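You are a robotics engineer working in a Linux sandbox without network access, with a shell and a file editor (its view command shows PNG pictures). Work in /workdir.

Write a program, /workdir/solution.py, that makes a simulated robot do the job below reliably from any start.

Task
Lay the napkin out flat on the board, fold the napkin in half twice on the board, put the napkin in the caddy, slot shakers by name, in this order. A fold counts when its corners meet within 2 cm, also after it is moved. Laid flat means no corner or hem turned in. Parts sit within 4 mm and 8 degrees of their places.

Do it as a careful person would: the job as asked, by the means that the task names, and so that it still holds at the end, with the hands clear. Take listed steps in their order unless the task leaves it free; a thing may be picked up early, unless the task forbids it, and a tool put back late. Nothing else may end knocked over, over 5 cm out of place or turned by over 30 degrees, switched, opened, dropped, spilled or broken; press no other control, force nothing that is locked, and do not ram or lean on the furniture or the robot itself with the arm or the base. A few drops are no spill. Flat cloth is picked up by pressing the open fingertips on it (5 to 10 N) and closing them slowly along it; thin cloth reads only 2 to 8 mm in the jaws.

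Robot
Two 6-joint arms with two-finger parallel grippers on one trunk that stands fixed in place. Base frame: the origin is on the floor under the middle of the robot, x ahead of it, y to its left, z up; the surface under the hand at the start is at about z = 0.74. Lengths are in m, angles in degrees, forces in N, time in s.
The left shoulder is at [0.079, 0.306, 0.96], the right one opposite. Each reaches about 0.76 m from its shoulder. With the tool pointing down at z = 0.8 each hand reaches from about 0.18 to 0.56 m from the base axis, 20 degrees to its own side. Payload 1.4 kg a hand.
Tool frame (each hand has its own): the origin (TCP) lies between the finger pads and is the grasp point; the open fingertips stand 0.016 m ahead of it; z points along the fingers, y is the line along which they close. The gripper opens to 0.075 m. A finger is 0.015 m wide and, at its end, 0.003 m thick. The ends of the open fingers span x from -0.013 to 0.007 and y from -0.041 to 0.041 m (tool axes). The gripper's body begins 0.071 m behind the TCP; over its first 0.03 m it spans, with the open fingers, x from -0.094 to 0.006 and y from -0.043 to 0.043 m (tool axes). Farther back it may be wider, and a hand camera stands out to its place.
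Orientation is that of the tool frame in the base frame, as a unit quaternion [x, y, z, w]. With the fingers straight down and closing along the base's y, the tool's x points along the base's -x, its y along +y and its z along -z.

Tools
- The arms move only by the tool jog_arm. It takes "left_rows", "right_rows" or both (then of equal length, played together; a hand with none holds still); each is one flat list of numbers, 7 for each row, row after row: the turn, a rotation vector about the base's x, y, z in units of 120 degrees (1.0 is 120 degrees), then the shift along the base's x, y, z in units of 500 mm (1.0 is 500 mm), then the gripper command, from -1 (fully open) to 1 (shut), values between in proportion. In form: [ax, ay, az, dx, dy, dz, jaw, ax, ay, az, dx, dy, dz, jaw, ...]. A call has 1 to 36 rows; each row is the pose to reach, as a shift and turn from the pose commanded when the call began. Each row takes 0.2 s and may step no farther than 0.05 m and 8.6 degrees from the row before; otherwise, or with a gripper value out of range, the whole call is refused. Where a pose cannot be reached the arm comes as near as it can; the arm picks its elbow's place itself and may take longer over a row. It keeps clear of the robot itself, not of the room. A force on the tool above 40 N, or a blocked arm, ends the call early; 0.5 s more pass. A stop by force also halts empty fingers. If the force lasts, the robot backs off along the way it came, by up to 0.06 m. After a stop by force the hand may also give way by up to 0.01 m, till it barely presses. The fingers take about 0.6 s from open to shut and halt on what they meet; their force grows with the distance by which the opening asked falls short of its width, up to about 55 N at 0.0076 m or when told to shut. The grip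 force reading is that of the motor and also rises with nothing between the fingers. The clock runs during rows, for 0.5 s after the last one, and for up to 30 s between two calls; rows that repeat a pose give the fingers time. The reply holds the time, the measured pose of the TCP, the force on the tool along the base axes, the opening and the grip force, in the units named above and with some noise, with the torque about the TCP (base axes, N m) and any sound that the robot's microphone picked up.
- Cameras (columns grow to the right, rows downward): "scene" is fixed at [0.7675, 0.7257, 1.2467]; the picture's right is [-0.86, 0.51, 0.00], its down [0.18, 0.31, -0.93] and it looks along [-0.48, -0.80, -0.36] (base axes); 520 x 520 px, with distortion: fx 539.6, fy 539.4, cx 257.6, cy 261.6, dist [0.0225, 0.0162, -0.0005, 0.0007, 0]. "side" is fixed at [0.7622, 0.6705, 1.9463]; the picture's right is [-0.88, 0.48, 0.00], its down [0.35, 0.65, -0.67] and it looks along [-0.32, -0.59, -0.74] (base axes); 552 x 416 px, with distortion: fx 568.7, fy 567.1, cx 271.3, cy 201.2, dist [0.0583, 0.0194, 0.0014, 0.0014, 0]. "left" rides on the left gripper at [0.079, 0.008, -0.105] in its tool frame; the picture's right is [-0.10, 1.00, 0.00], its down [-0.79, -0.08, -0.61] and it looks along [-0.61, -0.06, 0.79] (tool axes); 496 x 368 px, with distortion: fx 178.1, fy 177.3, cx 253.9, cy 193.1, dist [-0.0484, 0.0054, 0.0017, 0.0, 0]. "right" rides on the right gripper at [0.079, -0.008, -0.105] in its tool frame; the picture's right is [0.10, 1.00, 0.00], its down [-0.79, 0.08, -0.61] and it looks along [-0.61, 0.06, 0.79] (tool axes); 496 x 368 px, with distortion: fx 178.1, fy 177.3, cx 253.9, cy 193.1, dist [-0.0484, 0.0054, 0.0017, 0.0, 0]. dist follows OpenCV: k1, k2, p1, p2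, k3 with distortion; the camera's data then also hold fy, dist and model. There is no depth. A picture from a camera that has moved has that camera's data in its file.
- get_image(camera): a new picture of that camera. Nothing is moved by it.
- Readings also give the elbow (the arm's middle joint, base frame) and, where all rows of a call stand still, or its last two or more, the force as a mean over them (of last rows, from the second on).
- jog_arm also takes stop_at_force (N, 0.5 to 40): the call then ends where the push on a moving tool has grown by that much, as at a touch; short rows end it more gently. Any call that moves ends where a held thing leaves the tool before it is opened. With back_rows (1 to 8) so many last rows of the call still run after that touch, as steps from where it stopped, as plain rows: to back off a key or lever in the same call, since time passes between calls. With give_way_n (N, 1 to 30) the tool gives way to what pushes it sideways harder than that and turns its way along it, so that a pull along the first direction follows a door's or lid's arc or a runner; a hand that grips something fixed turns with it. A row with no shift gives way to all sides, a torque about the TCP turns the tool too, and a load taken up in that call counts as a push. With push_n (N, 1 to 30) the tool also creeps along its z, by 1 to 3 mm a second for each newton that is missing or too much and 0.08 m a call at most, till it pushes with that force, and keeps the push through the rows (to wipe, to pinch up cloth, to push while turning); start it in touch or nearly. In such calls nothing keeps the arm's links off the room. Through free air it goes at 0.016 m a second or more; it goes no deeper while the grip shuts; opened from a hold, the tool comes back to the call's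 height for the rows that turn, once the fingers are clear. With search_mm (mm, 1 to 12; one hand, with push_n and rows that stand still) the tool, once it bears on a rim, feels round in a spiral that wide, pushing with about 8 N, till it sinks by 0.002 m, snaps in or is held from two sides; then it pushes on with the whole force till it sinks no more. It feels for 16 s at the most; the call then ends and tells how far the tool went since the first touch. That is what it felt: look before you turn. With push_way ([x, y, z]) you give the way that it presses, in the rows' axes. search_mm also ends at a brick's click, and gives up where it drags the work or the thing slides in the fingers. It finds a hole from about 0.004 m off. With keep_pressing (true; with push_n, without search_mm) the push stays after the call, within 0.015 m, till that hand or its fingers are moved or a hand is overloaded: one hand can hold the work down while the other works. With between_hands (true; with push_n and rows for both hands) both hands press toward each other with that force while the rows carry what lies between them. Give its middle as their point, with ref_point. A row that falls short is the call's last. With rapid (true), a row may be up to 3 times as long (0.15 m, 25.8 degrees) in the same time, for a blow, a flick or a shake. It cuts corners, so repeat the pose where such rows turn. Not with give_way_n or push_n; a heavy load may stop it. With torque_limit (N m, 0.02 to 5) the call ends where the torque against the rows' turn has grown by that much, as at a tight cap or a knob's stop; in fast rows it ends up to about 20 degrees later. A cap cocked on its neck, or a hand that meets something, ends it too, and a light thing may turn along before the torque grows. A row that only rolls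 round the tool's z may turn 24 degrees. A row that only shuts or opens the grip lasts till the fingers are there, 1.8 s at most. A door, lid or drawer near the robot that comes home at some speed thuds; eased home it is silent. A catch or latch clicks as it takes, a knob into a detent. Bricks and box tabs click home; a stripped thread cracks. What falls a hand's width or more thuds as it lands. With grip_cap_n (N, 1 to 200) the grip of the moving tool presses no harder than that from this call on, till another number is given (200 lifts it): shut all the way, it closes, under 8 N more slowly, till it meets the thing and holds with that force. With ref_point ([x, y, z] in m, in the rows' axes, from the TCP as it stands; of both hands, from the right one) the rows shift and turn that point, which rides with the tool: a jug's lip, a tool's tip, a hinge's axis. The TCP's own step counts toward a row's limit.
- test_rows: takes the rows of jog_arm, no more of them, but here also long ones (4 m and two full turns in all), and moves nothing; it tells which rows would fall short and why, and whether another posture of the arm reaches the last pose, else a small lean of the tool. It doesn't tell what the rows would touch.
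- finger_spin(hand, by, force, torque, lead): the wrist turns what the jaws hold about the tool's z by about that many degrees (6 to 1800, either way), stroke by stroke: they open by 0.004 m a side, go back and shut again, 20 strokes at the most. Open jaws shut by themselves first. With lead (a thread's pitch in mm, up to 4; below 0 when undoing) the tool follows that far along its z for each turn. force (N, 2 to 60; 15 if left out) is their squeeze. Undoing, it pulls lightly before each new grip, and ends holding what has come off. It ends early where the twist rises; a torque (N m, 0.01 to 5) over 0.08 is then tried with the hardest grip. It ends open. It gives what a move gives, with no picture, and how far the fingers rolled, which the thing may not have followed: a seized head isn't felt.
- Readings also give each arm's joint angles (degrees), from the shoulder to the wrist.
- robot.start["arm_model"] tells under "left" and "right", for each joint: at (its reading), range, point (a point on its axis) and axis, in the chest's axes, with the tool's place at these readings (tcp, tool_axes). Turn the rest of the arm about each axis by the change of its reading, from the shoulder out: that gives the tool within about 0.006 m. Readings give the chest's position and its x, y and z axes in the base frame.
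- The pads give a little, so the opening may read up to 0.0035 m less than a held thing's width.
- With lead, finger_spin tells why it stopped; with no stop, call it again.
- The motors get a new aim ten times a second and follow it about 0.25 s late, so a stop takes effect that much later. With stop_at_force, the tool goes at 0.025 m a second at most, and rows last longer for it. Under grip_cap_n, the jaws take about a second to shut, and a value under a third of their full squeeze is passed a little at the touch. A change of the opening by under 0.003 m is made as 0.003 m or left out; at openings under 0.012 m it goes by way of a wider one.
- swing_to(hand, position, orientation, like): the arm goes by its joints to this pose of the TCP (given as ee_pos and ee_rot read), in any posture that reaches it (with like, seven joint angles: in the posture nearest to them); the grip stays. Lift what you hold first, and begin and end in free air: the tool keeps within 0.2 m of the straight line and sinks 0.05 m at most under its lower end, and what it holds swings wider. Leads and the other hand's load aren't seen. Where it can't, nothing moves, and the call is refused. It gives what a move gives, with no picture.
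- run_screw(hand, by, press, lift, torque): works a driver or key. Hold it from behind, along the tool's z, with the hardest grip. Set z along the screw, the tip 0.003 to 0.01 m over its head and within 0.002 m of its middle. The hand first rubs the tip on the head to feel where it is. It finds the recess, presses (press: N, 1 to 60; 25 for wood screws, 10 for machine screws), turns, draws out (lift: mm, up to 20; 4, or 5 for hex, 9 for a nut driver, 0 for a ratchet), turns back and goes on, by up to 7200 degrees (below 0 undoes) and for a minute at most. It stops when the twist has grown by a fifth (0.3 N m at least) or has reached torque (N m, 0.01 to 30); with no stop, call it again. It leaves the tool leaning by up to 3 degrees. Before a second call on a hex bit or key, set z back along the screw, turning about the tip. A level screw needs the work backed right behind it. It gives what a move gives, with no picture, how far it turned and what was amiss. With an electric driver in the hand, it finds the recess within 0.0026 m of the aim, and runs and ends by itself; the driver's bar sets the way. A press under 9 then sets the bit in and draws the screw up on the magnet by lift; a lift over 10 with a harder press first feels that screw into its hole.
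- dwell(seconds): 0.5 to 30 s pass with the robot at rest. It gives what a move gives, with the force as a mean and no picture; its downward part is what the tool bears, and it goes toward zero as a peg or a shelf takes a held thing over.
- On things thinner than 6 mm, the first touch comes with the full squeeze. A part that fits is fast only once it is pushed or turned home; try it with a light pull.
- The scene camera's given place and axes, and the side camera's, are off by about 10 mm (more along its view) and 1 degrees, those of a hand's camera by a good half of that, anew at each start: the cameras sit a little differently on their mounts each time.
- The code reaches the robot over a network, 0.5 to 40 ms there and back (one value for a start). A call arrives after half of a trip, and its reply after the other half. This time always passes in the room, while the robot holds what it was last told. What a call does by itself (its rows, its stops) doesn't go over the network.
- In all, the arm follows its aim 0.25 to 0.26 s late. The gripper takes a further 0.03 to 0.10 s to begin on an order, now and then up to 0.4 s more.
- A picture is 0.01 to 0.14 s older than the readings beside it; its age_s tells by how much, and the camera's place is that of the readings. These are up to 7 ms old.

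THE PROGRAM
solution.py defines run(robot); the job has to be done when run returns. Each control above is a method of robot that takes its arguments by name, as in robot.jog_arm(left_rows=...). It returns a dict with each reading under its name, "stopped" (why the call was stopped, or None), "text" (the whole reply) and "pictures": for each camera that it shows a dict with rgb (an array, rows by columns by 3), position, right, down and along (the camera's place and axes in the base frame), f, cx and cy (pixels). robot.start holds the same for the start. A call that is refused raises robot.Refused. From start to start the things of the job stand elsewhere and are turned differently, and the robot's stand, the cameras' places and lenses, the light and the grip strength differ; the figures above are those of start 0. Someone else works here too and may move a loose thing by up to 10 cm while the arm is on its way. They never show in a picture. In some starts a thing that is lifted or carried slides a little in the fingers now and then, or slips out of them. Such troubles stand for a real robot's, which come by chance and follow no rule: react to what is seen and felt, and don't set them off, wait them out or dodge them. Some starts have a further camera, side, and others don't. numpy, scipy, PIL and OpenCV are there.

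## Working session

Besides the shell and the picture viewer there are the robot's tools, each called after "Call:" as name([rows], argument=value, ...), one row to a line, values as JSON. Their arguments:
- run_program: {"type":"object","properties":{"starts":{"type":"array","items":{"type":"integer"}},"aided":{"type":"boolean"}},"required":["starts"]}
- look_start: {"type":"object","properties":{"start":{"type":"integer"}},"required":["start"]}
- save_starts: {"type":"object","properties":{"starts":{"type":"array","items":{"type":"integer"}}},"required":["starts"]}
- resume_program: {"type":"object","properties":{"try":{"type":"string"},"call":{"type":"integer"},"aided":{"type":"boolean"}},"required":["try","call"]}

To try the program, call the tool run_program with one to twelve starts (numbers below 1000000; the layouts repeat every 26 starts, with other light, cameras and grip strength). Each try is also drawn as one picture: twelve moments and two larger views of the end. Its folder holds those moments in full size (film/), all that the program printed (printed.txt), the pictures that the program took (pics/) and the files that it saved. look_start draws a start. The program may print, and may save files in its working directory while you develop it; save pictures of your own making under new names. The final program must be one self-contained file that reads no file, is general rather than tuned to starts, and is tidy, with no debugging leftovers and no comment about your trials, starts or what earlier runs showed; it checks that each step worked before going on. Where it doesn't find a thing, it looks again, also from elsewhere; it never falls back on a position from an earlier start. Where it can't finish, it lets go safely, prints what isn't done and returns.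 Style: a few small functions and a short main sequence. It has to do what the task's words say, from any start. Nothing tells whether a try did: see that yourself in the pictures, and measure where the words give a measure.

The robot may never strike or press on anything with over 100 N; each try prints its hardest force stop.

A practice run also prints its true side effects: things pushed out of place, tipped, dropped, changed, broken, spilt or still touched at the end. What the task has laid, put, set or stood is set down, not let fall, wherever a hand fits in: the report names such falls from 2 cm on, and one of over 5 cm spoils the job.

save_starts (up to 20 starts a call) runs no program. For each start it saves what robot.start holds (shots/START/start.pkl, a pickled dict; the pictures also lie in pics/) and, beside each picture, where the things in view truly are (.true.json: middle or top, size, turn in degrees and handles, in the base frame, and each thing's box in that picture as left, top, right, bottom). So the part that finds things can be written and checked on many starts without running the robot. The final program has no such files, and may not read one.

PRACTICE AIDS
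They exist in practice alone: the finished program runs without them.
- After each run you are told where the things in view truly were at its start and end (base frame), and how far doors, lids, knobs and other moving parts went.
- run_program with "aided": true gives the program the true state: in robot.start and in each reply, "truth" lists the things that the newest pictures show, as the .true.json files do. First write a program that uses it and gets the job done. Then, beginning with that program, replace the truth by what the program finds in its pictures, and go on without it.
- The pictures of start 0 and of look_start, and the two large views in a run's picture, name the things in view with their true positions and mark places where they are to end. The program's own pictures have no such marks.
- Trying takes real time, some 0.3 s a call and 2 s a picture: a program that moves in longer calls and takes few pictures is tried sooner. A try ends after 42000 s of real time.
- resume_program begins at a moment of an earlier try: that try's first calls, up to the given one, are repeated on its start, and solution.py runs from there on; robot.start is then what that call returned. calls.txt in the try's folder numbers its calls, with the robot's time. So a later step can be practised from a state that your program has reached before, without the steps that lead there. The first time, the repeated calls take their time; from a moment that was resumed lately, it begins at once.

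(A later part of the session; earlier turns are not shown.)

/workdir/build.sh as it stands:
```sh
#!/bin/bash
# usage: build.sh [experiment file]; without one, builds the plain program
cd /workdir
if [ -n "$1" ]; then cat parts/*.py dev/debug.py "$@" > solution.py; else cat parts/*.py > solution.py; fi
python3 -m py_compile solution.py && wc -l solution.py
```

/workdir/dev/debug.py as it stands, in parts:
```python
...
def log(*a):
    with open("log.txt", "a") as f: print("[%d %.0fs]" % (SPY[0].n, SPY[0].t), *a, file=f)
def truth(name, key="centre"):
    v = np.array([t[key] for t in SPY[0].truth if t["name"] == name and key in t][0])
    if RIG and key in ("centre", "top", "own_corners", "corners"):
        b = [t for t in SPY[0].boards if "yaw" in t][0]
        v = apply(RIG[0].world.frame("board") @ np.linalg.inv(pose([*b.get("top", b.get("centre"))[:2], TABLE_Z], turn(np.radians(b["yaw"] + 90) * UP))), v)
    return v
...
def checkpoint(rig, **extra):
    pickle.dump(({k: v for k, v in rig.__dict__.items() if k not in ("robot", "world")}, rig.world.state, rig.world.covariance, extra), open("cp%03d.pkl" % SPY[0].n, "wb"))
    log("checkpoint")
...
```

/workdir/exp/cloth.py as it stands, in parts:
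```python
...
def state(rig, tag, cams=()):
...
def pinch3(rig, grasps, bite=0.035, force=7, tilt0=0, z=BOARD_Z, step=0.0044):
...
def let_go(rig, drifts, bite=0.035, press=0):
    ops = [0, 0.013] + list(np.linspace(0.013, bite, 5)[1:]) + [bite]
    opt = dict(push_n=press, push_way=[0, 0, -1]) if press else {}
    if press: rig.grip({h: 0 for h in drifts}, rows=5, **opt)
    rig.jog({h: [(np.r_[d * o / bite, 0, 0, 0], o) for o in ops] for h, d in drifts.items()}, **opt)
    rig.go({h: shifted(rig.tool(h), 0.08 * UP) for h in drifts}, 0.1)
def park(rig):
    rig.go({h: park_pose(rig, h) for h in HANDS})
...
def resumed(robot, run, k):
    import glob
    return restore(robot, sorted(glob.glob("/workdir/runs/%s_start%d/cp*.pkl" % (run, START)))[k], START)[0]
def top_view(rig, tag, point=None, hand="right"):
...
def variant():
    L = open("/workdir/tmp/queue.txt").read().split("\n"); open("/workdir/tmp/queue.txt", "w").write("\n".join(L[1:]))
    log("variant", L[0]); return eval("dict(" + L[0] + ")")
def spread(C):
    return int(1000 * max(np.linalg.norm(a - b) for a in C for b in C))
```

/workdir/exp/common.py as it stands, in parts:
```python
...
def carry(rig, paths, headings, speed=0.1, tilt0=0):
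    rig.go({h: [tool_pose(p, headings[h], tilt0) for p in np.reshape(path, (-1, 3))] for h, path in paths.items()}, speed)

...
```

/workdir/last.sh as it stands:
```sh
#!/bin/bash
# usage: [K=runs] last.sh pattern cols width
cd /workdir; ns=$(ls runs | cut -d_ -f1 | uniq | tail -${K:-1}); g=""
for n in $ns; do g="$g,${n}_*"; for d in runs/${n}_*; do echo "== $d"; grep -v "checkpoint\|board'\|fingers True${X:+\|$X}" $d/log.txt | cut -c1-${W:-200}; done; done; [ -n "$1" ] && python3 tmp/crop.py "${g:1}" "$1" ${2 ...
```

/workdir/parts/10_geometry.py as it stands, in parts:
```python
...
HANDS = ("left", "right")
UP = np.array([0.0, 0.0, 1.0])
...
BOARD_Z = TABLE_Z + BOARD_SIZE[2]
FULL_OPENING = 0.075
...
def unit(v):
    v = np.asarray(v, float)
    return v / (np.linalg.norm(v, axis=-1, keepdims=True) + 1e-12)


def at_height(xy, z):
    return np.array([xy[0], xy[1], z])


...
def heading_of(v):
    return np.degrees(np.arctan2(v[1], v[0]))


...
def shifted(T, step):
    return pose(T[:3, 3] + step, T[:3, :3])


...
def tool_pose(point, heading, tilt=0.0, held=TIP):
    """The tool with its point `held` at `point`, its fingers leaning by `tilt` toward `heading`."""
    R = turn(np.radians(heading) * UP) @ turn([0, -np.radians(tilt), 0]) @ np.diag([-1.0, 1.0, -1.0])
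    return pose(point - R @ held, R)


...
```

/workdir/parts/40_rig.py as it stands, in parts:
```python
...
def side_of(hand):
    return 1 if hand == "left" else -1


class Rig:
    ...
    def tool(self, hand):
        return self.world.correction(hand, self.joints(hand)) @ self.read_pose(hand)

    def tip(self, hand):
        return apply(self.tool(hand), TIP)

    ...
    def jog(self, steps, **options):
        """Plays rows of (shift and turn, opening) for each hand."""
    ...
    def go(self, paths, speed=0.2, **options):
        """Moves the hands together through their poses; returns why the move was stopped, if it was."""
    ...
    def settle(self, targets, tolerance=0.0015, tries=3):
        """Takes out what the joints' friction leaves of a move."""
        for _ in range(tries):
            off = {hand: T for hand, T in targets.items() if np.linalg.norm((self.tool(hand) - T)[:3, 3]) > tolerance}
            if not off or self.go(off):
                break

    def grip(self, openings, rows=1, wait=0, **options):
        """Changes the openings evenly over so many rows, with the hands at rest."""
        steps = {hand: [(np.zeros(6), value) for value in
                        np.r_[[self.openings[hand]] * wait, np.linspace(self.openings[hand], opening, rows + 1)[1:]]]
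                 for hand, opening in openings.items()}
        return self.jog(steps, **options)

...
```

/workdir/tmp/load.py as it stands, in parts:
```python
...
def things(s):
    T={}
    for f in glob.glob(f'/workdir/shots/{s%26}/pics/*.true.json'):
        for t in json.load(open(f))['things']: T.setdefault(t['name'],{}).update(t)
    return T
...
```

```bash
cd /workdir; cat exp/e3.py exp/e4.py exp/e6.py; cat tmp/crop.py tmp/load.py; cat runs/022_start25/log.txt | cut -c1-220; ls runs/022_start25
```

```text
def experiment(robot):
    V = [0, 3, 4, 7, 8, 10, 16, 20, 21, 22, 24, 25].index(START)
    rig = Rig(robot); survey(rig); park(rig)
    B = truth("board", "top"); C = state(rig, "start"); M = truth("napkin")
    P = {"right": C[0], "left": C[1]}; out = {h: side_of(h) * Y for h in HANDS}
    ok = pinch3(rig, {h: (p + 0.032 * unit(M - p), rig.bearing(h, p), 0 * X) for h, p in P.items()}, 0.05)
    if not ok: return state(rig, "failed", ("left", "right"))
    lay(rig, B, 0.12, 1, {h: -side_of(h) * 10 for h in HANDS}, 0.125)
    let_go(rig, {h: 0.02 * out[h] for h in HANDS}, 0.05, press=4 * (V % 2))
    overview(rig, "flat1"); C = state(rig, "flat1"); park(rig); checkpoint(rig)
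    N = {"right": C[3], "left": C[2]}; H = {h: 0 for h in HANDS}; b = 0.035
    ok = pinch3(rig, {h: (N[h] + 0.014 * X - (0.006 + b / 2) * out[h], 0, -b / 2 * out[h]) for h in HANDS}, b)
    if not ok: return state(rig, "failed", ("left", "right"))
    lay(rig, B, 0.112, -1, H, -0.155)
    let_go(rig, {h: b / 2 * out[h] for h in HANDS}, b, press=4 * (V // 2 % 2))
    overview(rig, "flat2"); C = state(rig, "flat2"); park(rig); checkpoint(rig)
    F = {"right": C[0], "left": C[1]}; N = {"right": C[3], "left": C[2]}; s = 1
    if V >= 6: F, N, s = N, F, -1
    ok = pinch3(rig, {h: (F[h] - s * 0.014 * X - (0.006 + b / 2) * out[h], 0, -b / 2 * out[h]) for h in HANDS}, b)
    if not ok: return state(rig, "failed", ("left", "right"))
    a = {h: at_height(rig.tip(h), BOARD_Z) for h in HANDS}; e = {h: at_height(N[h] + s * 0.005 * X - (0.006 + b) * out[h], BOARD_Z + 0.012) for h in HANDS}
    arc = lambda L: {h: [a[h] + (e[h] - a[h]) * k + UP * z for k, z in L] for h in HANDS}
    carry(rig, arc(((0.05, 0.035), (0.25, 0.08), (0.5, 0.105))), H); state(rig, "mid", ("scene",))
    carry(rig, arc(((0.75, 0.075), (0.95, 0.025), (1, 0))), H); state(rig, "down", ("scene", "left")); log("tips", [((rig.tip(h) - B) * 1000).round() for h in HANDS])
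    let_go(rig, {h: b / 2 * out[h] for h in HANDS}, b)
    overview(rig, "fold1"); state(rig, "fold1", ("scene",)); park(rig); checkpoint(rig)
def experiment(robot):
    rig = resumed(robot, "011", 1)
    C = state(rig, "flat2"); B = truth("board", "top"); b = 0.036
    out = {h: side_of(h) * Y for h in HANDS}; H = {h: -side_of(h) * 90 for h in HANDS}
    P = {"right": (C[0] + C[3]) / 2, "left": (C[1] + C[2]) / 2}
    ok = pinch3(rig, {h: (P[h] - 0.016 * out[h], H[h], 0 * X) for h in HANDS}, b)
    state(rig, "pinched", ("scene", "left"))
    if not ok: return
    a = {h: at_height(rig.tip(h), BOARD_Z) for h in HANDS}; w = np.linalg.norm(a["left"] - a["right"]) / 2
    carry(rig, {h: [a[h] + 0.17 * UP] for h in HANDS}, H); state(rig, "hang", ("scene",))
    s = 1
    path = lambda L: {h: [at_height(B, BOARD_Z + z) + s * x * X + w * out[h] for x, z in L] for h in HANDS}
    carry(rig, path(((-0.16, 0.17), (-0.14, 0.14), (-0.06, 0.085))), H); state(rig, "mid", ("scene",))
    carry(rig, path(((0.01, 0.025), (0.04, 0.008))), H); state(rig, "down", ("scene",))
    let_go(rig, {h: 0 * X for h in HANDS}, 0.025)
    top_view(rig, "fold1"); C = state(rig, "fold1", ("scene",)); park(rig); checkpoint(rig)
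    M = C.mean(0); M[0] = (M[0] + B[0] + s * 0.045) / 2; h = "right"
    ok = pinch3(rig, {h: (M, 0, 0 * X)}, 0.045); state(rig, "pinched", ("scene", "right"))
    if not ok: return
    H = {h: 0}; a = at_height(rig.tip(h), BOARD_Z)
    carry(rig, {h: [a + 0.17 * UP]}, H); state(rig, "hang", ("scene", "right"))
    path = lambda L: {h: [at_height(B, BOARD_Z + z) - y * Y for y, z in L]}
    carry(rig, path(((-0.13, 0.17), (-0.10, 0.135), (-0.02, 0.085))), H); state(rig, "mid", ("scene",))
    carry(rig, path(((0.04, 0.025), (0.08, 0.008))), H); state(rig, "down", ("scene",))
    let_go(rig, {h: 0 * X}, 0.025)
    top_view(rig, "fold2"); C = state(rig, "fold2", ("scene",)); park(rig); checkpoint(rig)
def experiment(robot):
    rig = resumed(robot, "015", 0); V = variant()
    C = state(rig, "fold1"); B = truth("board", "top")
    M = C.mean(0) + V["f"] * 0.16 * X; h = "right"
    ok = pinch3(rig, {h: (M, 0, 0 * X)}, V["b"], V.get("n", 7)); state(rig, "pinched", ("right",))
    if not ok: return
    H = {h: 0}; a = at_height(rig.tip(h), BOARD_Z)
    carry(rig, {h: [a + 0.2 * UP]}, H); state(rig, "hang", ("scene", "right")); log(rig.gap(h))
    path = lambda L: {h: [at_height([a[0], B[1]], BOARD_Z + z) - y * Y for y, z in L]}
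    carry(rig, path(((-0.18, 0.195), (-0.06, 0.145), (0.02, 0.09))), H); state(rig, "mid", ("scene",))
    carry(rig, path(((0.10, 0.03), (0.15, 0.012))), H)
    let_go(rig, {h: 0 * X}, 0.03)
    top_view(rig, "fold2", truth("napkin")); C = state(rig, "fold2", ("scene",)); log("SPREAD", spread(C)); park(rig); checkpoint(rig)
    if V.get("probe"):
        def rows(P): return {h + "_rows": [float(v) for v in np.r_[np.degrees(rotvec_of(T[:3, :3] @ rig.read_pose(h)[:3, :3].T)) / 120, (T - rig.read_pose(h))[:3, 3] / 0.5, 0]] for h, T in P.items()}
        def probe(name, make):
            pre = make(0.30); rig.go(pre)
            for d in np.arange(0.24, 0.0, -0.01):
                r = robot.r.test_rows(**rows({h: rig.as_read(h, T) for h, T in make(d).items()}))
                if "short" in r["text"] or "meet" in r["text"]: log(name, "fails at", round(d, 3), r["text"][:150].replace("\n", " ")); return
            log(name, "never fails", r["text"][:100])
        c = np.array([0.38, 0.0, 0.87])
        for tilt in (0, 20, 30, 40):
            probe("facing %d" % tilt, lambda d: {h: tool_pose(c + side_of(h) * d / 2 * Y, -side_of(h) * 90, tilt) for h in HANDS})
        probe("side", lambda d: {h: tool_pose(c + side_of(h) * d / 2 * Y, 0, 0) for h in HANDS})
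        probe("radial20", lambda d: {h: tool_pose(c + side_of(h) * d / 2 * Y, -side_of(h) * 40, 20) for h in HANDS})
        probe("radial35", lambda d: {h: tool_pose(c + side_of(h) * d / 2 * Y, -side_of(h) * 45, 35) for h in HANDS})
import sys,glob,os,cv2,numpy as np
# usage: crop.py 'rundirglob' 'pat,pat' cols width : montage, scene pictures cropped round the napkin
d,pat,cols,w=sys.argv[1],sys.argv[2],int(sys.argv[3]),int(sys.argv[4]); ims=[]
for run in sorted(r for g in d.split(',') for r in glob.glob('/workdir/runs/'+g)):
  for f in sorted(f for p in pat.split(',') for f in glob.glob(f'{run}/{p}.png')):
    im=cv2.imread(f)
    if 'scene' in f or 'side' in f:
        g=im.astype(int); m=(g[...,2]>1.7*g[...,1])&(g[...,2]>70)&(abs(g[...,0]-g[...,1])<0.2*g[...,1])
        wh=(g.min(2)>0.6*g.max(2))&(g.max(2)>110); k=np.ones((7,7),np.uint8)
        m=cv2.dilate(m.astype(np.uint8),k)*wh; m=cv2.GaussianBlur(m.astype(np.float32),(0,0),25); y,x=np.unravel_index(m.argmax(),m.shape)
        r=100 if 'scene' in f else 80
        y=np.clip(y,r,im.shape[0]-r);x=np.clip(x,r,im.shape[1]-r); im=im[y-r:y+r,x-r:x+r]
    elif im.shape[1]==496: im=im[10:330,94:414]
    im=cv2.resize(im,(w,w),interpolation=cv2.INTER_CUBIC if im.shape[0]<w else cv2.INTER_AREA)
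    cv2.putText(im,run.split('start')[-1]+' '+os.path.basename(f)[5:-4],(3,12),0,0.42,(0,255,255),1); ims.append(im)
while len(ims)%cols: ims.append(ims[0]*0)
cv2.imwrite('/workdir/tmp/m.png',np.vstack([np.hstack(ims[i:i+cols]) for i in range(0,len(ims),cols)]))
import json,numpy as np,cv2,pickle,glob,os
np.set_printoptions(suppress=True,linewidth=200,precision=3)
exec(''.join(open(f).read() for f in sorted(glob.glob('/workdir/parts/*.py'))),globals())
def start_of(s): return pickle.load(open(f'/workdir/shots/{s}/start.pkl','rb'))
def things(s):
    T={}
    for f in glob.glob(f'/workdir/shots/{s%26}/pics/*.true.json'):
        for t in json.load(open(f))['things']: T.setdefault(t['name'],{}).update(t)
    return T
def hand_pictures(run):
    "yields (hand, picture, reading) for each hand picture of a run"
    calls=pickle.load(open(run+'/calls.pkl','rb')); files={h:sorted(f for f in glob.glob(f'{run}/pics/*_{h}.json') if not os.path.basename(f).startswith('000')) for h in HANDS}
    gets={h:[] for h in HANDS}; last=None
    for n,kw,r in calls:
        if n=='get_image':
            if kw['camera'] in HANDS: gets[kw['camera']].append((last,r))
        elif 'left_ee_pos' in r: last=r
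    out=[]
    for h in HANDS:
        for (rd,r),f in zip(gets[h],files[h][len(files[h])-len(gets[h]):]):
            p=json.load(open(f)); p['rgb']=cv2.imread(f[:-4]+'png')[...,::-1]; p['file']=f; p['truth']=r.get('truth'); out.append((f,h,p,rd))
    return [o[1:] for o in sorted(out,key=lambda o:o[0])]
def read_pose(rd,h): return pose(rd[h+"_ee_pos"],Rotation.from_quat(rd[h+"_ee_rot"]).as_matrix())
[0 0s] variant f=.3,b=.075,n=4,probe=1
[1 0s] @fold1 [[-97, -160, 1], [-95, 159, 1], [-103, 161, 2], [-98, -154, 1]] sides [319, 8, 315, 6] diag [321, 313] open 0.52 top 13
[6 153s] pinch right tilt 0 touch [ 0. -1.  6.] shut [0. 1. 6.] (0.003, 13.4) then 0.003 13.7
[7 153s] @pinched [[-133, -100, 1], [-106, 127, 1], [-115, 124, 1], [-131, -92, 3]] sides [229, 9, 217, 8] diag [225, 220] open 0.41 top 35
[10 155s] @hang [[-119, -12, 63], [-91, 6, 50], [-95, 9, 51], [-112, -34, 73]] sides [36, 5, 51, 25] diag [34, 51] open 0.1 top 207
[10 155s] 0.003
[12 160s] @mid [[-119, 13, 1], [-98, 45, 1], [-107, 52, 1], [-115, -11, 1]] sides [38, 11, 64, 24] diag [41, 59] open 0.18 top 121
[18 172s] @fold2 [[-125, -35, 1], [-107, -18, 1], [-115, -22, 1], [-123, -49, 1]] sides [25, 9, 28, 14] diag [16, 35] open 0.27 top 29
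[18 172s] SPREAD 34
[19 174s] checkpoint
[20 177s] facing 0 fails at 0.24 left hand would fall short: row 1 (row 1: the arm would meet the other arm; short by 0.004 m and 0.0 degrees; another posture of the arm reaches the l
[21 179s] facing 20 fails at 0.1 left hand would fall short: row 1 (row 1: the arm would meet the other arm; short by 0.007 m and 0.0 degrees; another posture of the arm reaches the l
[22 180s] facing 30 fails at 0.03 left hand would fall short: row 1 (row 1: the arm would meet the other arm; short by 0.011 m and 0.0 degrees; another posture of the arm reaches the l
[23 181s] facing 40 never fails every row is in reach
[24 185s] side fails at 0.14 left hand would fall short: row 1 (row 1: the arm would meet the other arm; short by 0.009 m and 0.0 degrees; another posture of the arm reaches the l
[25 187s] radial20 fails at 0.12 left hand would fall short: row 1 (row 1: the arm would meet the other arm; short by 0.005 m and 0.0 degrees; another posture of the arm reaches the l
[26 189s] radial35 fails at 0.04 left hand would fall short: row 1 (row 1: the arm would meet the other arm; short by 0.009 m and 0.0 degrees; another posture of the arm reaches the l
calls.pkl
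calls.txt
cp019.pkl
film
film.png
k017_fold2.pkl
log.txt
pics
printed.txt
s007_pinched_right.png
s009_hang_scene.png
s010_hang_right.png
s012_mid_scene.png
s017_fold2_top.png
s018_fold2_scene.png
solution.py
```

View /workdir/start0/pics/000_side.png

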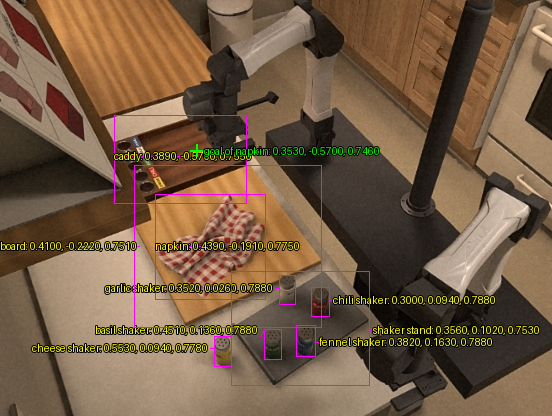

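View /workdir/tmp/m.png

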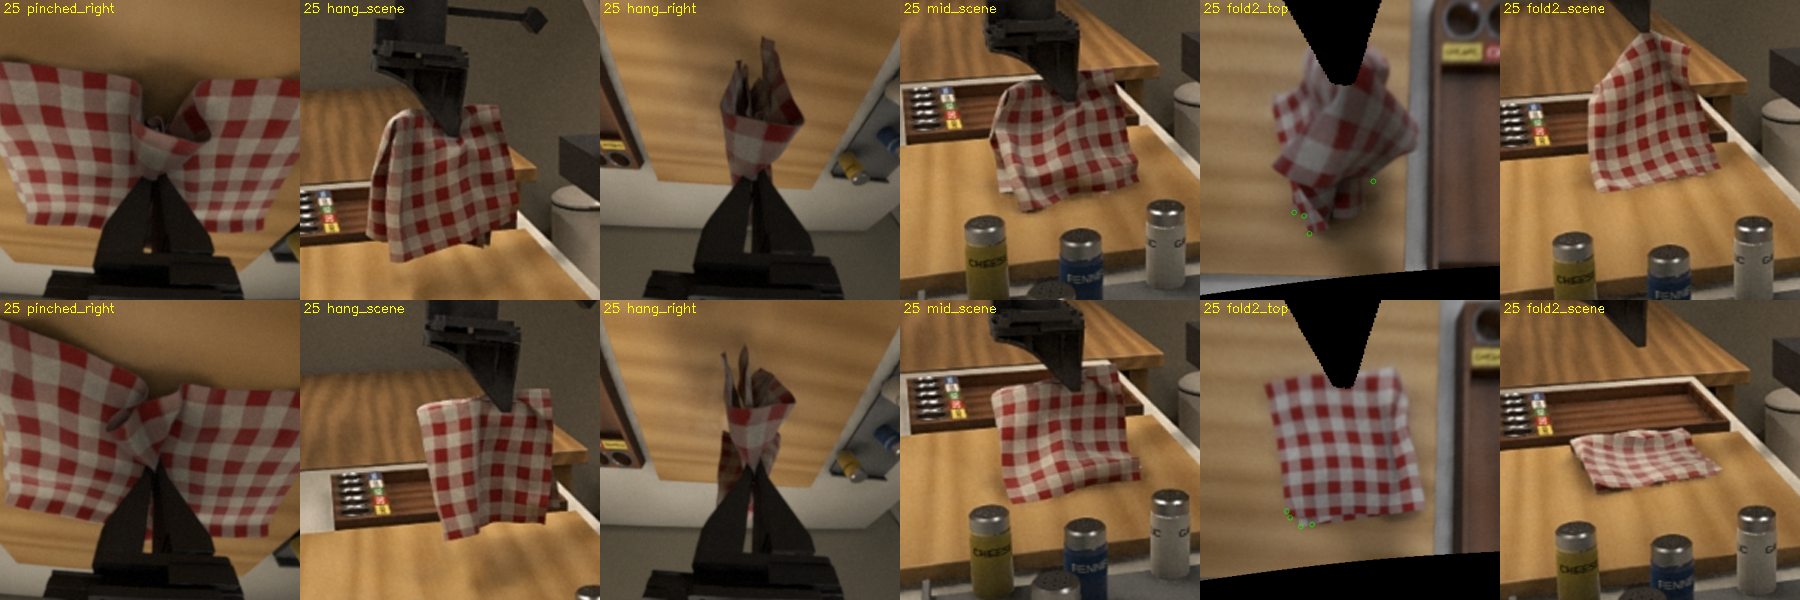

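```bash
cd /workdir; ls runs/022_start25/film; python3 -c "
import cv2,glob
for f in sorted(glob.glob('runs/022_start25/film/*'))[:14]: print(f,cv2.imread(f).shape)
import numpy as np
a=cv2.imread('runs/022_start25/s007_pinched_right.png')[60:260,100:400]
b=cv2.imread('runs/022_start25/s010_hang_right.png')[20:220,100:400]
c=cv2.imread('runs/021_start25/s007_pinched_right.png')[60:260,100:400]
d=cv2.imread(glob.glob('runs/015_start25/s*pinched_left.png')[0])[60:260,100:400]
cv2.imwrite('tmp/m.png',cv2.resize(np.vstack([np.hstack([a,b]),np.hstack([c,d])]),None,fx=2.6,fy=2.6,interpolation=cv2.INTER_CUBIC))
"
```

```text
00_133s.png
01_136s.png
02_136s.png
03_152s.png
04_155s.png
05_160s.png
06_160s.png
07_169s.png
08_172s.png
09_181s.png
10_181s.png
11_189s.png
runs/022_start25/film/00_133s.png (400, 640, 3)
runs/022_start25/film/01_136s.png (400, 640, 3)
runs/022_start25/film/02_136s.png (400, 640, 3)
runs/022_start25/film/03_152s.png (400, 640, 3)
runs/022_start25/film/04_155s.png (400, 640, 3)
runs/022_start25/film/05_160s.png (400, 640, 3)
runs/022_start25/film/06_160s.png (400, 640, 3)
runs/022_start25/film/07_169s.png (400, 640, 3)
runs/022_start25/film/08_172s.png (400, 640, 3)
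runs/022_start25/film/09_181s.png (400, 640, 3)
runs/022_start25/film/10_181s.png (400, 640, 3)
runs/022_start25/film/11_189s.png (400, 640, 3)[ WARN:0@0.088] global loadsave.cpp:275 findDecoder imread_('runs/021_start25/s007_pinched_right.png'): can't open/read file: check file path/integrity
Traceback (most recent call last):
  File "<string>", line 7, in <module>
    c=cv2.imread('runs/021_start25/s007_pinched_right.png')[60:260,100:400]
      ~~~~~~~~~~~~~~~~~~~~~~~~~~~~~~~~~~~~~~~~~~~~~~~~~~~~~^^^^^^^^^^^^^^^^
TypeError: 'NoneType' object is not subscriptable
```

View /workdir/tmp/m.png

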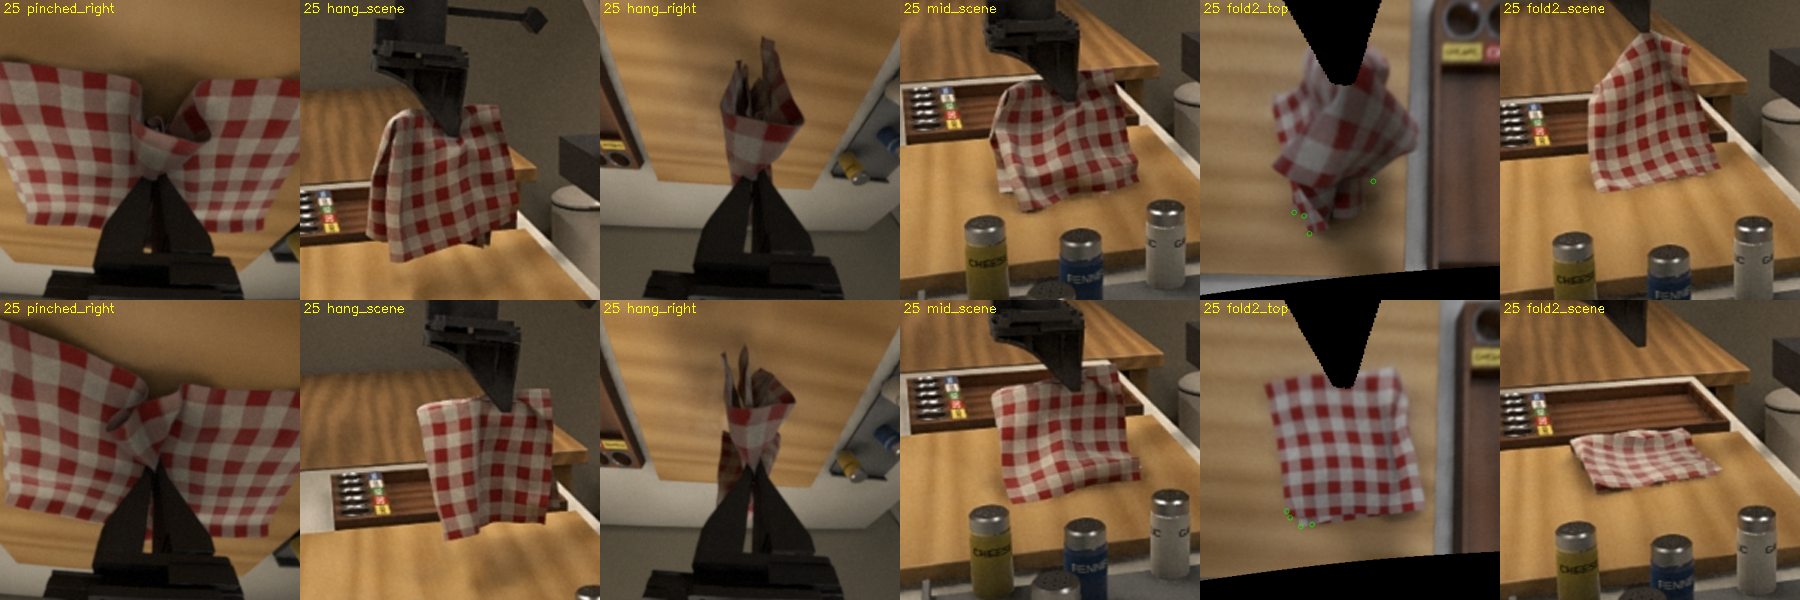

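```bash
cd /workdir; python3 -c "
import cv2,glob
import numpy as np
g=lambda p: cv2.imread(glob.glob(p)[0])
a=g('runs/022_start25/s*_pinched_right.png')[90:230,150:350]
b=g('runs/022_start25/s*_hang_right.png')[50:190,150:350]
c=g('runs/021_start25/s*_pinched_right.png')[90:230,150:350]
d=g('runs/015_start25/s*pinched_left.png')[90:230,150:350]
cv2.imwrite('tmp/m.png',cv2.resize(np.vstack([np.hstack([a,b]),np.hstack([c,d])]),None,fx=2.8,fy=2.8,interpolation=cv2.INTER_CUBIC))
"
```

```text
(no output)
```

View /workdir/tmp/m.png

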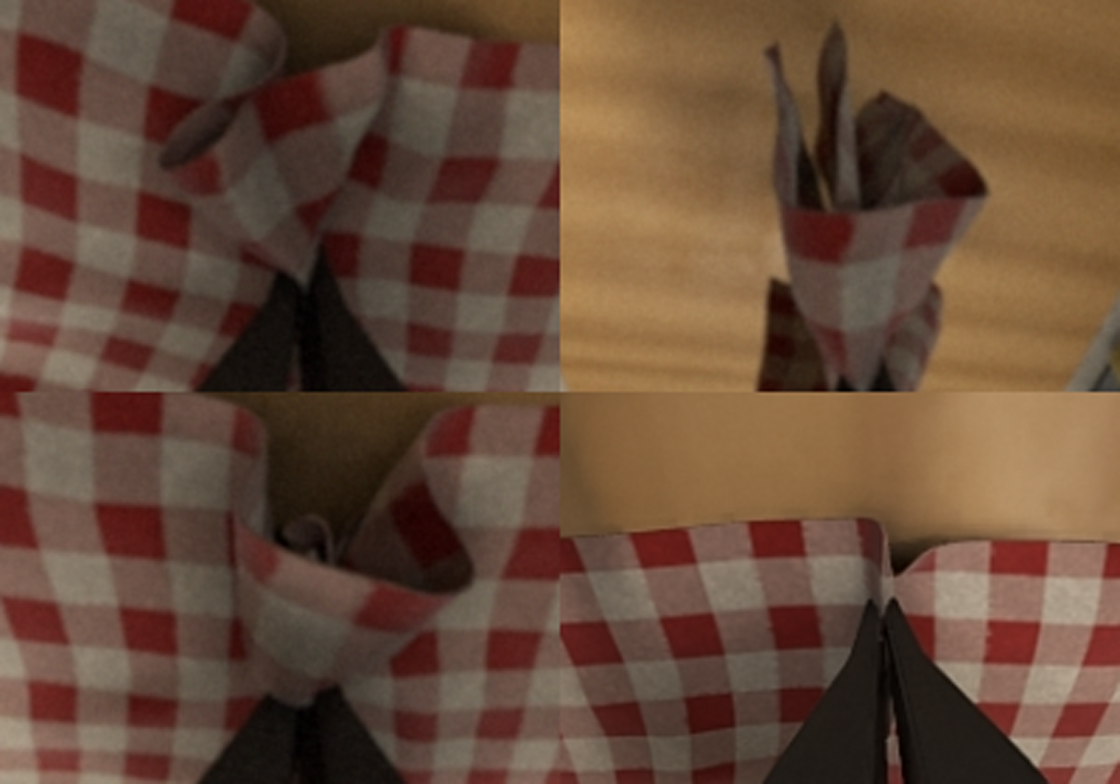

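```bash
cd /workdir; cat > exp/e7.py <<'E'
def experiment(robot):
    rig = resumed(robot, "015", 0); V = variant()
    C = state(rig, "fold1"); B = truth("board", "top"); h = "right"; H = {h: 0}
    E = (C[1] + C[2]) / 2 + V.get("f", 0.4) * 0.16 * X       # on the left hem
    d, o = V["d"], V["o"]; b = d + o
    ok = pinch3(rig, {h: (E + (o - d) / 2 * Y, 0, V.get("k", -1) * b / 2 * Y)}, b, V.get("n", 7)); state(rig, "pinched", ("right",))
    if not ok: return
    a = at_height(rig.tip(h), BOARD_Z)
    path = lambda L: {h: [at_height([a[0], B[1]], BOARD_Z + z) + y * Y for y, z in L]}
    if V.get("flip"):
        carry(rig, path(((0.11, 0.04), (0.06, 0.11), (0, 0.14))), H); state(rig, "hang", ("scene", "right"))
        carry(rig, path(((-0.08, 0.10), (-0.13, 0.035), (-0.16 + d, 0.012))), H); state(rig, "down", ("scene", "right"))
        let_go(rig, {h: 0 * X}, 0.06)
    else:
        carry(rig, path(((0.12, 0.10), (0.12, 0.33))), H, 0.12); state(rig, "hang", ("scene", "right"))
        carry(rig, path(((0.08, 0.30), (-0.03, 0.21), (-0.07, 0.16))), H); C = state(rig, "mid", ("scene", "right"))
        e = (C[0] + C[3])[1] / 2 - B[1] - d
        carry(rig, path(((-0.07, 0.135), (e - 0.07, 0.10), (e - 0.02, 0.04), (e, 0.012))), H); state(rig, "down", ("scene", "right"))
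        let_go(rig, {h: b / 2 * Y}, b)
    top_view(rig, "fold2", truth("napkin")); C = state(rig, "fold2", ("scene",)); log("SPREAD", spread(C)); park(rig); checkpoint(rig)
E
./build.sh exp/common.py exp/cloth.py exp/e7.py; printf 'd=.035,o=.01\nd=.035,o=.01,flip=1,k=0\n' > tmp/queue.txt
```

```text
756 solution.py
```

Call:
resume_program(try="runs/015_start25", call=78, aided=true)

```text
start 25: the program ran to its end; ended at 164 s after 22 calls; force stops 0; side effects: none; picture: runs/023_start25/film.png
truly, at the start (base frame, m): napkin middle [0.479, -0.06, 0.775], its own corners [[0.634, -0.089, 0.776], [0.557, 0.084, 0.763], [0.371, -0.084, 0.763], [0.416, -0.204, 0.763]], 44% lying open; board top [0.462, -0.062, 0.762], turned -91.0 degrees; caddy top [0.403, -0.42, 0.746], turned -90.0 degrees; cheese shaker middle [0.543, 0.182, 0.788], turned -176.0 degrees; chili shaker middle [0.274, 0.321, 0.778], turned 86.0 degrees; basil shaker middle [0.51, 0.323, 0.788], turned -107.0 degrees; garlic shaker middle [0.382, 0.192, 0.788], turned 72.0 degrees; fennel shaker middle [0.469, 0.234, 0.788], turned 12.0 degrees; board middle [0.462, -0.062, 0.751], turned -91.0 degrees; shaker stand middle [0.467, 0.263, 0.753], turned -93.0 degrees; caddy middle [0.439, -0.42, 0.755], turned -90.0 degrees
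truly, at the end (base frame, m): napkin middle [0.408, -0.063, 0.775], its own corners [[0.372, -0.025, 0.77], [0.4, -0.021, 0.786], [0.39, -0.061, 0.79], [0.387, -0.034, 0.763]], 21% lying open; board top [0.462, -0.062, 0.762], turned -91.0 degrees; caddy top [0.403, -0.42, 0.746], turned -90.0 degrees; cheese shaker middle [0.543, 0.182, 0.788], turned -176.0 degrees; chili shaker middle [0.274, 0.321, 0.778], turned 86.0 degrees; basil shaker middle [0.51, 0.323, 0.788], turned -107.0 degrees; garlic shaker middle [0.382, 0.192, 0.788], turned 72.0 degrees; fennel shaker middle [0.469, 0.234, 0.788], turned 12.0 degrees; caddy middle [0.439, -0.42, 0.755], turned -90.0 degrees; shaker stand middle [0.467, 0.263, 0.753], turned -93.0 degrees
```

Call:
resume_program(try="runs/015_start25", call=78, aided=true)

```text
start 25: the program ran to its end; ended at 164 s after 22 calls; force stops 0; side effects: none; picture: runs/024_start25/film.png
truly, at the start (base frame, m): napkin middle [0.479, -0.06, 0.775], its own corners [[0.634, -0.089, 0.776], [0.557, 0.084, 0.763], [0.371, -0.084, 0.763], [0.416, -0.204, 0.763]], 44% lying open; board top [0.462, -0.062, 0.762], turned -91.0 degrees; caddy top [0.403, -0.42, 0.746], turned -90.0 degrees; cheese shaker middle [0.543, 0.182, 0.788], turned -176.0 degrees; chili shaker middle [0.274, 0.321, 0.778], turned 86.0 degrees; basil shaker middle [0.51, 0.323, 0.788], turned -107.0 degrees; garlic shaker middle [0.382, 0.192, 0.788], turned 72.0 degrees; fennel shaker middle [0.469, 0.234, 0.788], turned 12.0 degrees; board middle [0.462, -0.062, 0.751], turned -91.0 degrees; shaker stand middle [0.467, 0.263, 0.753], turned -93.0 degrees; caddy middle [0.439, -0.42, 0.755], turned -90.0 degrees
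truly, at the end (base frame, m): napkin middle [0.429, -0.107, 0.769], its own corners [[0.36, -0.199, 0.763], [0.331, -0.034, 0.763], [0.371, -0.194, 0.786], [0.357, -0.192, 0.763]], 32% lying open; board top [0.462, -0.062, 0.762], turned -91.0 degrees; caddy top [0.403, -0.42, 0.746], turned -90.0 degrees; cheese shaker middle [0.543, 0.182, 0.788], turned -176.0 degrees; chili shaker middle [0.274, 0.321, 0.778], turned 86.0 degrees; basil shaker middle [0.51, 0.323, 0.788], turned -107.0 degrees; garlic shaker middle [0.382, 0.192, 0.788], turned 72.0 degrees; fennel shaker middle [0.469, 0.234, 0.788], turned 12.0 degrees; caddy middle [0.439, -0.42, 0.755], turned -90.0 degrees; shaker stand middle [0.467, 0.263, 0.753], turned -93.0 degrees
```

```bash
cd /workdir; K=2 ./last.sh 's*' 9 210
```

```text
== runs/023_start25
[0 0s] variant d=.035,o=.01
[1 0s] @fold1 [[-97, -160, 1], [-95, 159, 1], [-103, 161, 2], [-98, -154, 1]] sides [319, 8, 315, 6] diag [321, 313] open 0.52 top 13
[6 147s] pinch right tilt 21 touch [3. 2. 9.] shut [11. 20.  9.] (0.0027, 22.0) then 0.0027 21.5
[7 147s] @pinched [[-101, -140, 1], [-66, 167, 25], [-77, 160, 37], [-102, -134, 2]] sides [310, 18, 297, 6] diag [303, 304] open 0.47 top 52
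[10 151s] @hang [[-129, 108, 8], [-86, 101, 305], [-84, 70, 319], [-118, 81, 10]] sides [300, 34, 311, 29] diag [317, 297] open 0.1 top 318
[13 154s] @mid [[-87, 41, 16], [-64, -84, 190], [-46, -103, 175], [-77, 27, 1]] sides [215, 30, 219, 23] diag [218, 220] open 0.19 top 189
[16 157s] @down [[-90, 37, 8], [-63, 1, 44], [-51, -33, 31], [-77, 27, 1]] sides [58, 38, 72, 18] diag [83, 52] open 0.2 top 47
[21 161s] @fold2 [[-90, 37, 8], [-62, 41, 24], [-72, 1, 28], [-75, 28, 1]] sides [32, 41, 38, 19] diag [45, 29] open 0.21 top 53
[21 161s] SPREAD 44
== runs/024_start25
[0 0s] variant d=.035,o=.01,flip=1,k=0
[1 0s] @fold1 [[-97, -160, 1], [-95, 159, 1], [-103, 161, 2], [-98, -154, 1]] sides [319, 8, 315, 6] diag [321, 313] open 0.52 top 13
[8 149s] STOPPED stopped in row 10 (right hand): the held thing left the tool; the commanded pose is now the measured one
[9 150s] pinch right tilt 21 touch [-0.  0.  9.] shut [10.  6. 10.] (0.0045, 0.1) then 0.0018 51.0
[10 150s] @pinched [[-102, -137, 1], [-84, 179, 1], [-79, 183, 1], [-103, -130, 1]] sides [317, 6, 314, 7] diag [321, 310] open 0.5 top 20
[13 153s] @hang [[-102, -137, 1], [-111, 103, 1], [-77, 36, 154], [-103, -130, 2]] sides [240, 170, 227, 7] diag [232, 233] open 0.38 top 154
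[16 156s] @down [[-102, -137, 1], [-129, 29, 1], [-77, -94, 29], [-104, -131, 2]] sides [168, 136, 53, 6] diag [57, 162] open 0.31 top 38
[21 162s] @fold2 [[-103, -137, 1], [-131, 29, 1], [-92, -132, 24], [-106, -130, 1]] sides [168, 167, 27, 8] diag [26, 160] open 0.32 top 37
[21 162s] SPREAD 167
```

View /workdir/tmp/m.png

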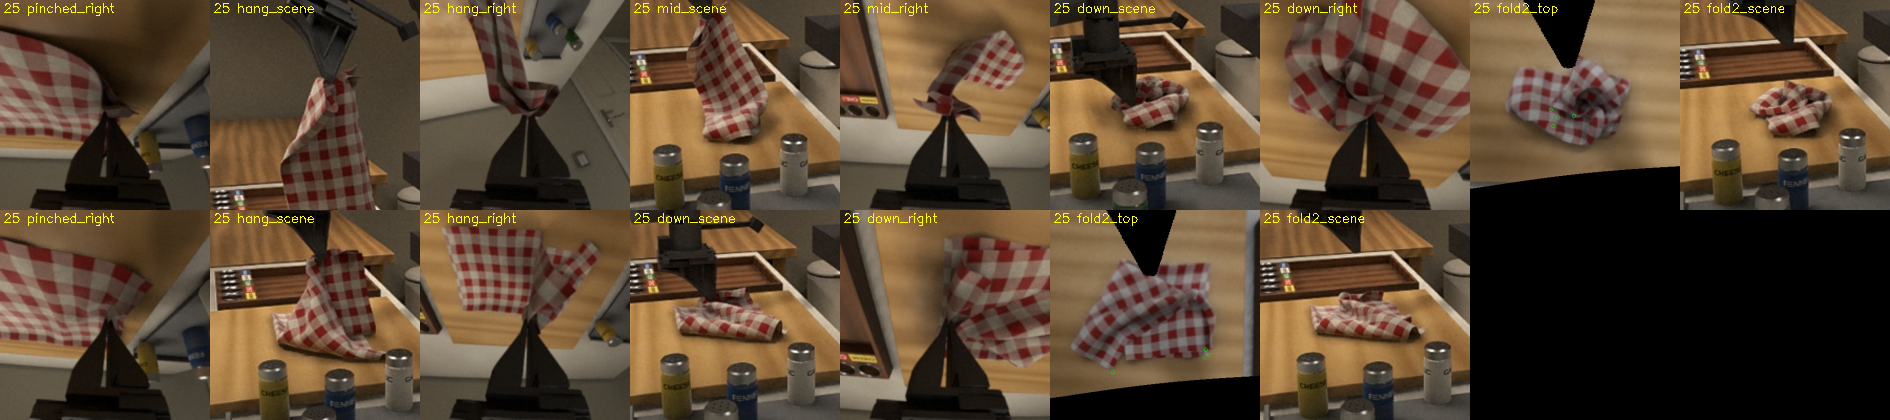

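```bash
cd /workdir; python3 - <<'E'
exec(open('tmp/load.py').read())
for s in range(26):
    T=things(s); b=T['board']; print(s, np.round(b.get('top',b.get('centre'))[:2],2), end='; ')
E
cat > exp/e8.py <<'E'
def press_turn(rig, h, p, heading, angle, shift, n=3):
    T = tool_pose(at_height(p, BOARD_Z), heading); rig.openings[h] = FULL_OPENING
    rig.go({h: [shifted(T, 0.06 * UP), shifted(T, 0.014 * UP)]}); rig.settle({h: shifted(T, 0.014 * UP)})
    rig.grip({h: FULL_OPENING}, rows=8, push_n=n, push_way=[0, 0, -1])
    rig.jog({h: [(k * np.r_[shift, 0, 0, np.radians(angle)], FULL_OPENING) for k in np.linspace(0, 1, 25)[1:]]}, push_n=n, push_way=[0, 0, -1])
    state(rig, "turned", ("right",))
    rig.go({h: shifted(rig.tool(h), 0.08 * UP)}, 0.1)
def experiment(robot):
    rig = resumed(robot, "015", 0); V = variant()
    C = state(rig, "fold1"); B = truth("board", "top"); h = "right"
    M = C.mean(0) + 0.078 * X
    press_turn(rig, h, M, 0, 90, (B - M) * [1, 1, 0], V.get("pn", 3))
    top_view(rig, "turned"); C = state(rig, "turned"); park(rig); checkpoint(rig)
    u = unit((C[0] + C[3] - C[1] - C[2]) * [1, 1, 0]); v = np.cross(UP, u); E = C.mean(0); a = heading_of(v)
    H = {"right": a, "left": a - 180}
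    ok = pinch3(rig, {"right": (E + 0.018 * v, H["right"], 0 * X), "left": (E + 0.138 * v, H["left"], 0 * X)}, V["b"], V.get("n", 4), tilt0=21); state(rig, "pinched", ("left", "right"))
    if not ok: return
    a = {h: at_height(rig.tip(h), BOARD_Z) for h in HANDS}; w = np.linalg.norm(a["left"] - a["right"]) / 2
    carry(rig, {h: [a[h] + 0.18 * UP] for h in HANDS}, H, tilt0=21); state(rig, "hang", ("scene", "right"))
    H = {h: -side_of(h) * 90 for h in HANDS}
    path = lambda L: {h: [at_height(B, BOARD_Z + z) + x * X + side_of(h) * w * Y for x, z in L] for h in HANDS}
    carry(rig, path(((-0.16, 0.17), (-0.13, 0.135), (-0.06, 0.085))), H, tilt0=21); state(rig, "mid", ("scene",))
    carry(rig, path(((0.01, 0.03), (0.05, 0.012))), H, tilt0=21)
    let_go(rig, {h: 0 * X for h in HANDS}, 0.06)
    top_view(rig, "fold2", truth("napkin")); C = state(rig, "fold2", ("scene",)); log("SPREAD", spread(C)); park(rig); checkpoint(rig)
E
./build.sh exp/common.py exp/cloth.py exp/e8.py; printf 'b=.075\n' > tmp/queue.txt
```

```text
0 [ 0.41 -0.22]; 1 [ 0.5  -0.02]; 2 [0.52 0.08]; 3 [ 0.46 -0.06]; 4 [ 0.34 -0.21]; 5 [0.36 0.34]; 6 [ 0.51 -0.12]; 7 [ 0.41 -0.  ]; 8 [ 0.46 -0.06]; 9 [0.44 0.14]; 10 [ 0.41 -0.11]; 11 [ 0.5 -0.1]; 12 [ 0.51 -0.2 ]; 13 [ 0.44 -0.26]; 14 [0.4 0.2]; 15 [ 0.5  -0.01]; 16 [ 0.41 -0.  ]; 17 [ 0.51 -0.1 ]; 18 [ 0.5  -0.01]; 19 [0.46 0.04]; 20 [ 0.46 -0.06]; 21 [ 0.36 -0.07]; 22 [ 0.46 -0.11]; 23 [ 0.35 -0.26]; 24 [ 0.41 -0.01]; 25 [ 0.46 -0.06]; 761 solution.py
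```

Call:
resume_program(try="runs/015_start25", call=78, aided=true)

```text
start 25: the program ran to its end; ended at 171 s after 22 calls; force stops 0; side effects: none; picture: runs/025_start25/film.png
truly, at the start (base frame, m): napkin middle [0.479, -0.06, 0.775], its own corners [[0.634, -0.089, 0.776], [0.557, 0.084, 0.763], [0.371, -0.084, 0.763], [0.416, -0.204, 0.763]], 44% lying open; board top [0.462, -0.062, 0.762], turned -91.0 degrees; caddy top [0.403, -0.42, 0.746], turned -90.0 degrees; cheese shaker middle [0.543, 0.182, 0.788], turned -176.0 degrees; chili shaker middle [0.274, 0.321, 0.778], turned 86.0 degrees; basil shaker middle [0.51, 0.323, 0.788], turned -107.0 degrees; garlic shaker middle [0.382, 0.192, 0.788], turned 72.0 degrees; fennel shaker middle [0.469, 0.234, 0.788], turned 12.0 degrees; board middle [0.462, -0.062, 0.751], turned -91.0 degrees; shaker stand middle [0.467, 0.263, 0.753], turned -93.0 degrees; caddy middle [0.439, -0.42, 0.755], turned -90.0 degrees
truly, at the end (base frame, m): napkin middle [0.429, -0.087, 0.764], its own corners [[0.405, -0.261, 0.763], [0.323, 0.041, 0.763], [0.309, 0.035, 0.763], [0.403, -0.256, 0.764]], 51% lying open; board top [0.462, -0.062, 0.762], turned -91.0 degrees; caddy top [0.403, -0.42, 0.746], turned -90.0 degrees; cheese shaker middle [0.543, 0.182, 0.788], turned -176.0 degrees; chili shaker middle [0.274, 0.321, 0.778], turned 86.0 degrees; basil shaker middle [0.51, 0.323, 0.788], turned -107.0 degrees; garlic shaker middle [0.382, 0.192, 0.788], turned 72.0 degrees; fennel shaker middle [0.469, 0.234, 0.788], turned 12.0 degrees; board middle [0.462, -0.062, 0.751], turned -91.0 degrees; shaker stand middle [0.467, 0.263, 0.753], turned -93.0 degrees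; caddy middle [0.439, -0.42, 0.755], turned -90.0 degrees
```

```bash
cd /workdir; K=1 ./last.sh 's*' 5 260
```

```text
== runs/025_start25
[0 0s] variant b=.075
[1 0s] @fold1 [[-97, -160, 1], [-95, 159, 1], [-103, 161, 2], [-98, -154, 1]] sides [319, 8, 315, 6] diag [321, 313] open 0.52 top 13
[7 148s] @turned [[-61, -191, 1], [-137, 100, 1], [-146, 98, 2], [-63, -186, 2]] sides [301, 9, 296, 5] diag [301, 295] open 0.5 top 14
[11 152s] @turned [[-57, -199, 1], [-139, 103, 1], [-153, 97, 1], [-59, -194, 2]] sides [313, 15, 306, 5] diag [311, 308] open 0.51 top 13
[12 155s] unreachable left [ 0.51  -0.073  0.762]
[13 159s] left hand out of reach, approached as far as the arm can row 14 (row 14: joint 4 at its end (1 is at the shoulder); short by 0.015 m and 5.0 degrees)
[14 160s] left hand out of reach, approached as far as the arm can row 1 (row 1: joint 4 at its end (1 is at the shoulder); short by 0.01 m and 3.0 degrees)
[15 161s] left hand out of reach, approached as far as the arm can row 1 (row 1: joint 4 at its end (1 is at the shoulder); short by 0.017 m and 5.0 degrees)
[16 162s] left hand out of reach, approached as far as the arm can row 1 (row 1: joint 4 at its end (1 is at the shoulder); short by 0.018 m and 5.0 degrees)
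[17 162s] left hand out of reach, approached as far as the arm can row 1 (row 1: joint 4 at its end (1 is at the shoulder); short by 0.018 m and 5.0 degrees)
[20 171s] pinch right tilt 21 touch [-31. -81.  74.] shut [-30. -81.   7.] (0.0, 40.1) then 0.0 39.3
[20 171s] pinch left tilt 42 touch [-88. 164.  94.] shut [-87. 163.  21.] (0.0, 39.4) then 0.0 39.5
[22 171s] @pinched [[-57, -199, 1], [-139, 103, 1], [-153, 97, 1], [-59, -194, 2]] sides [313, 15, 306, 5] diag [311, 308] open 0.51 top 13
```

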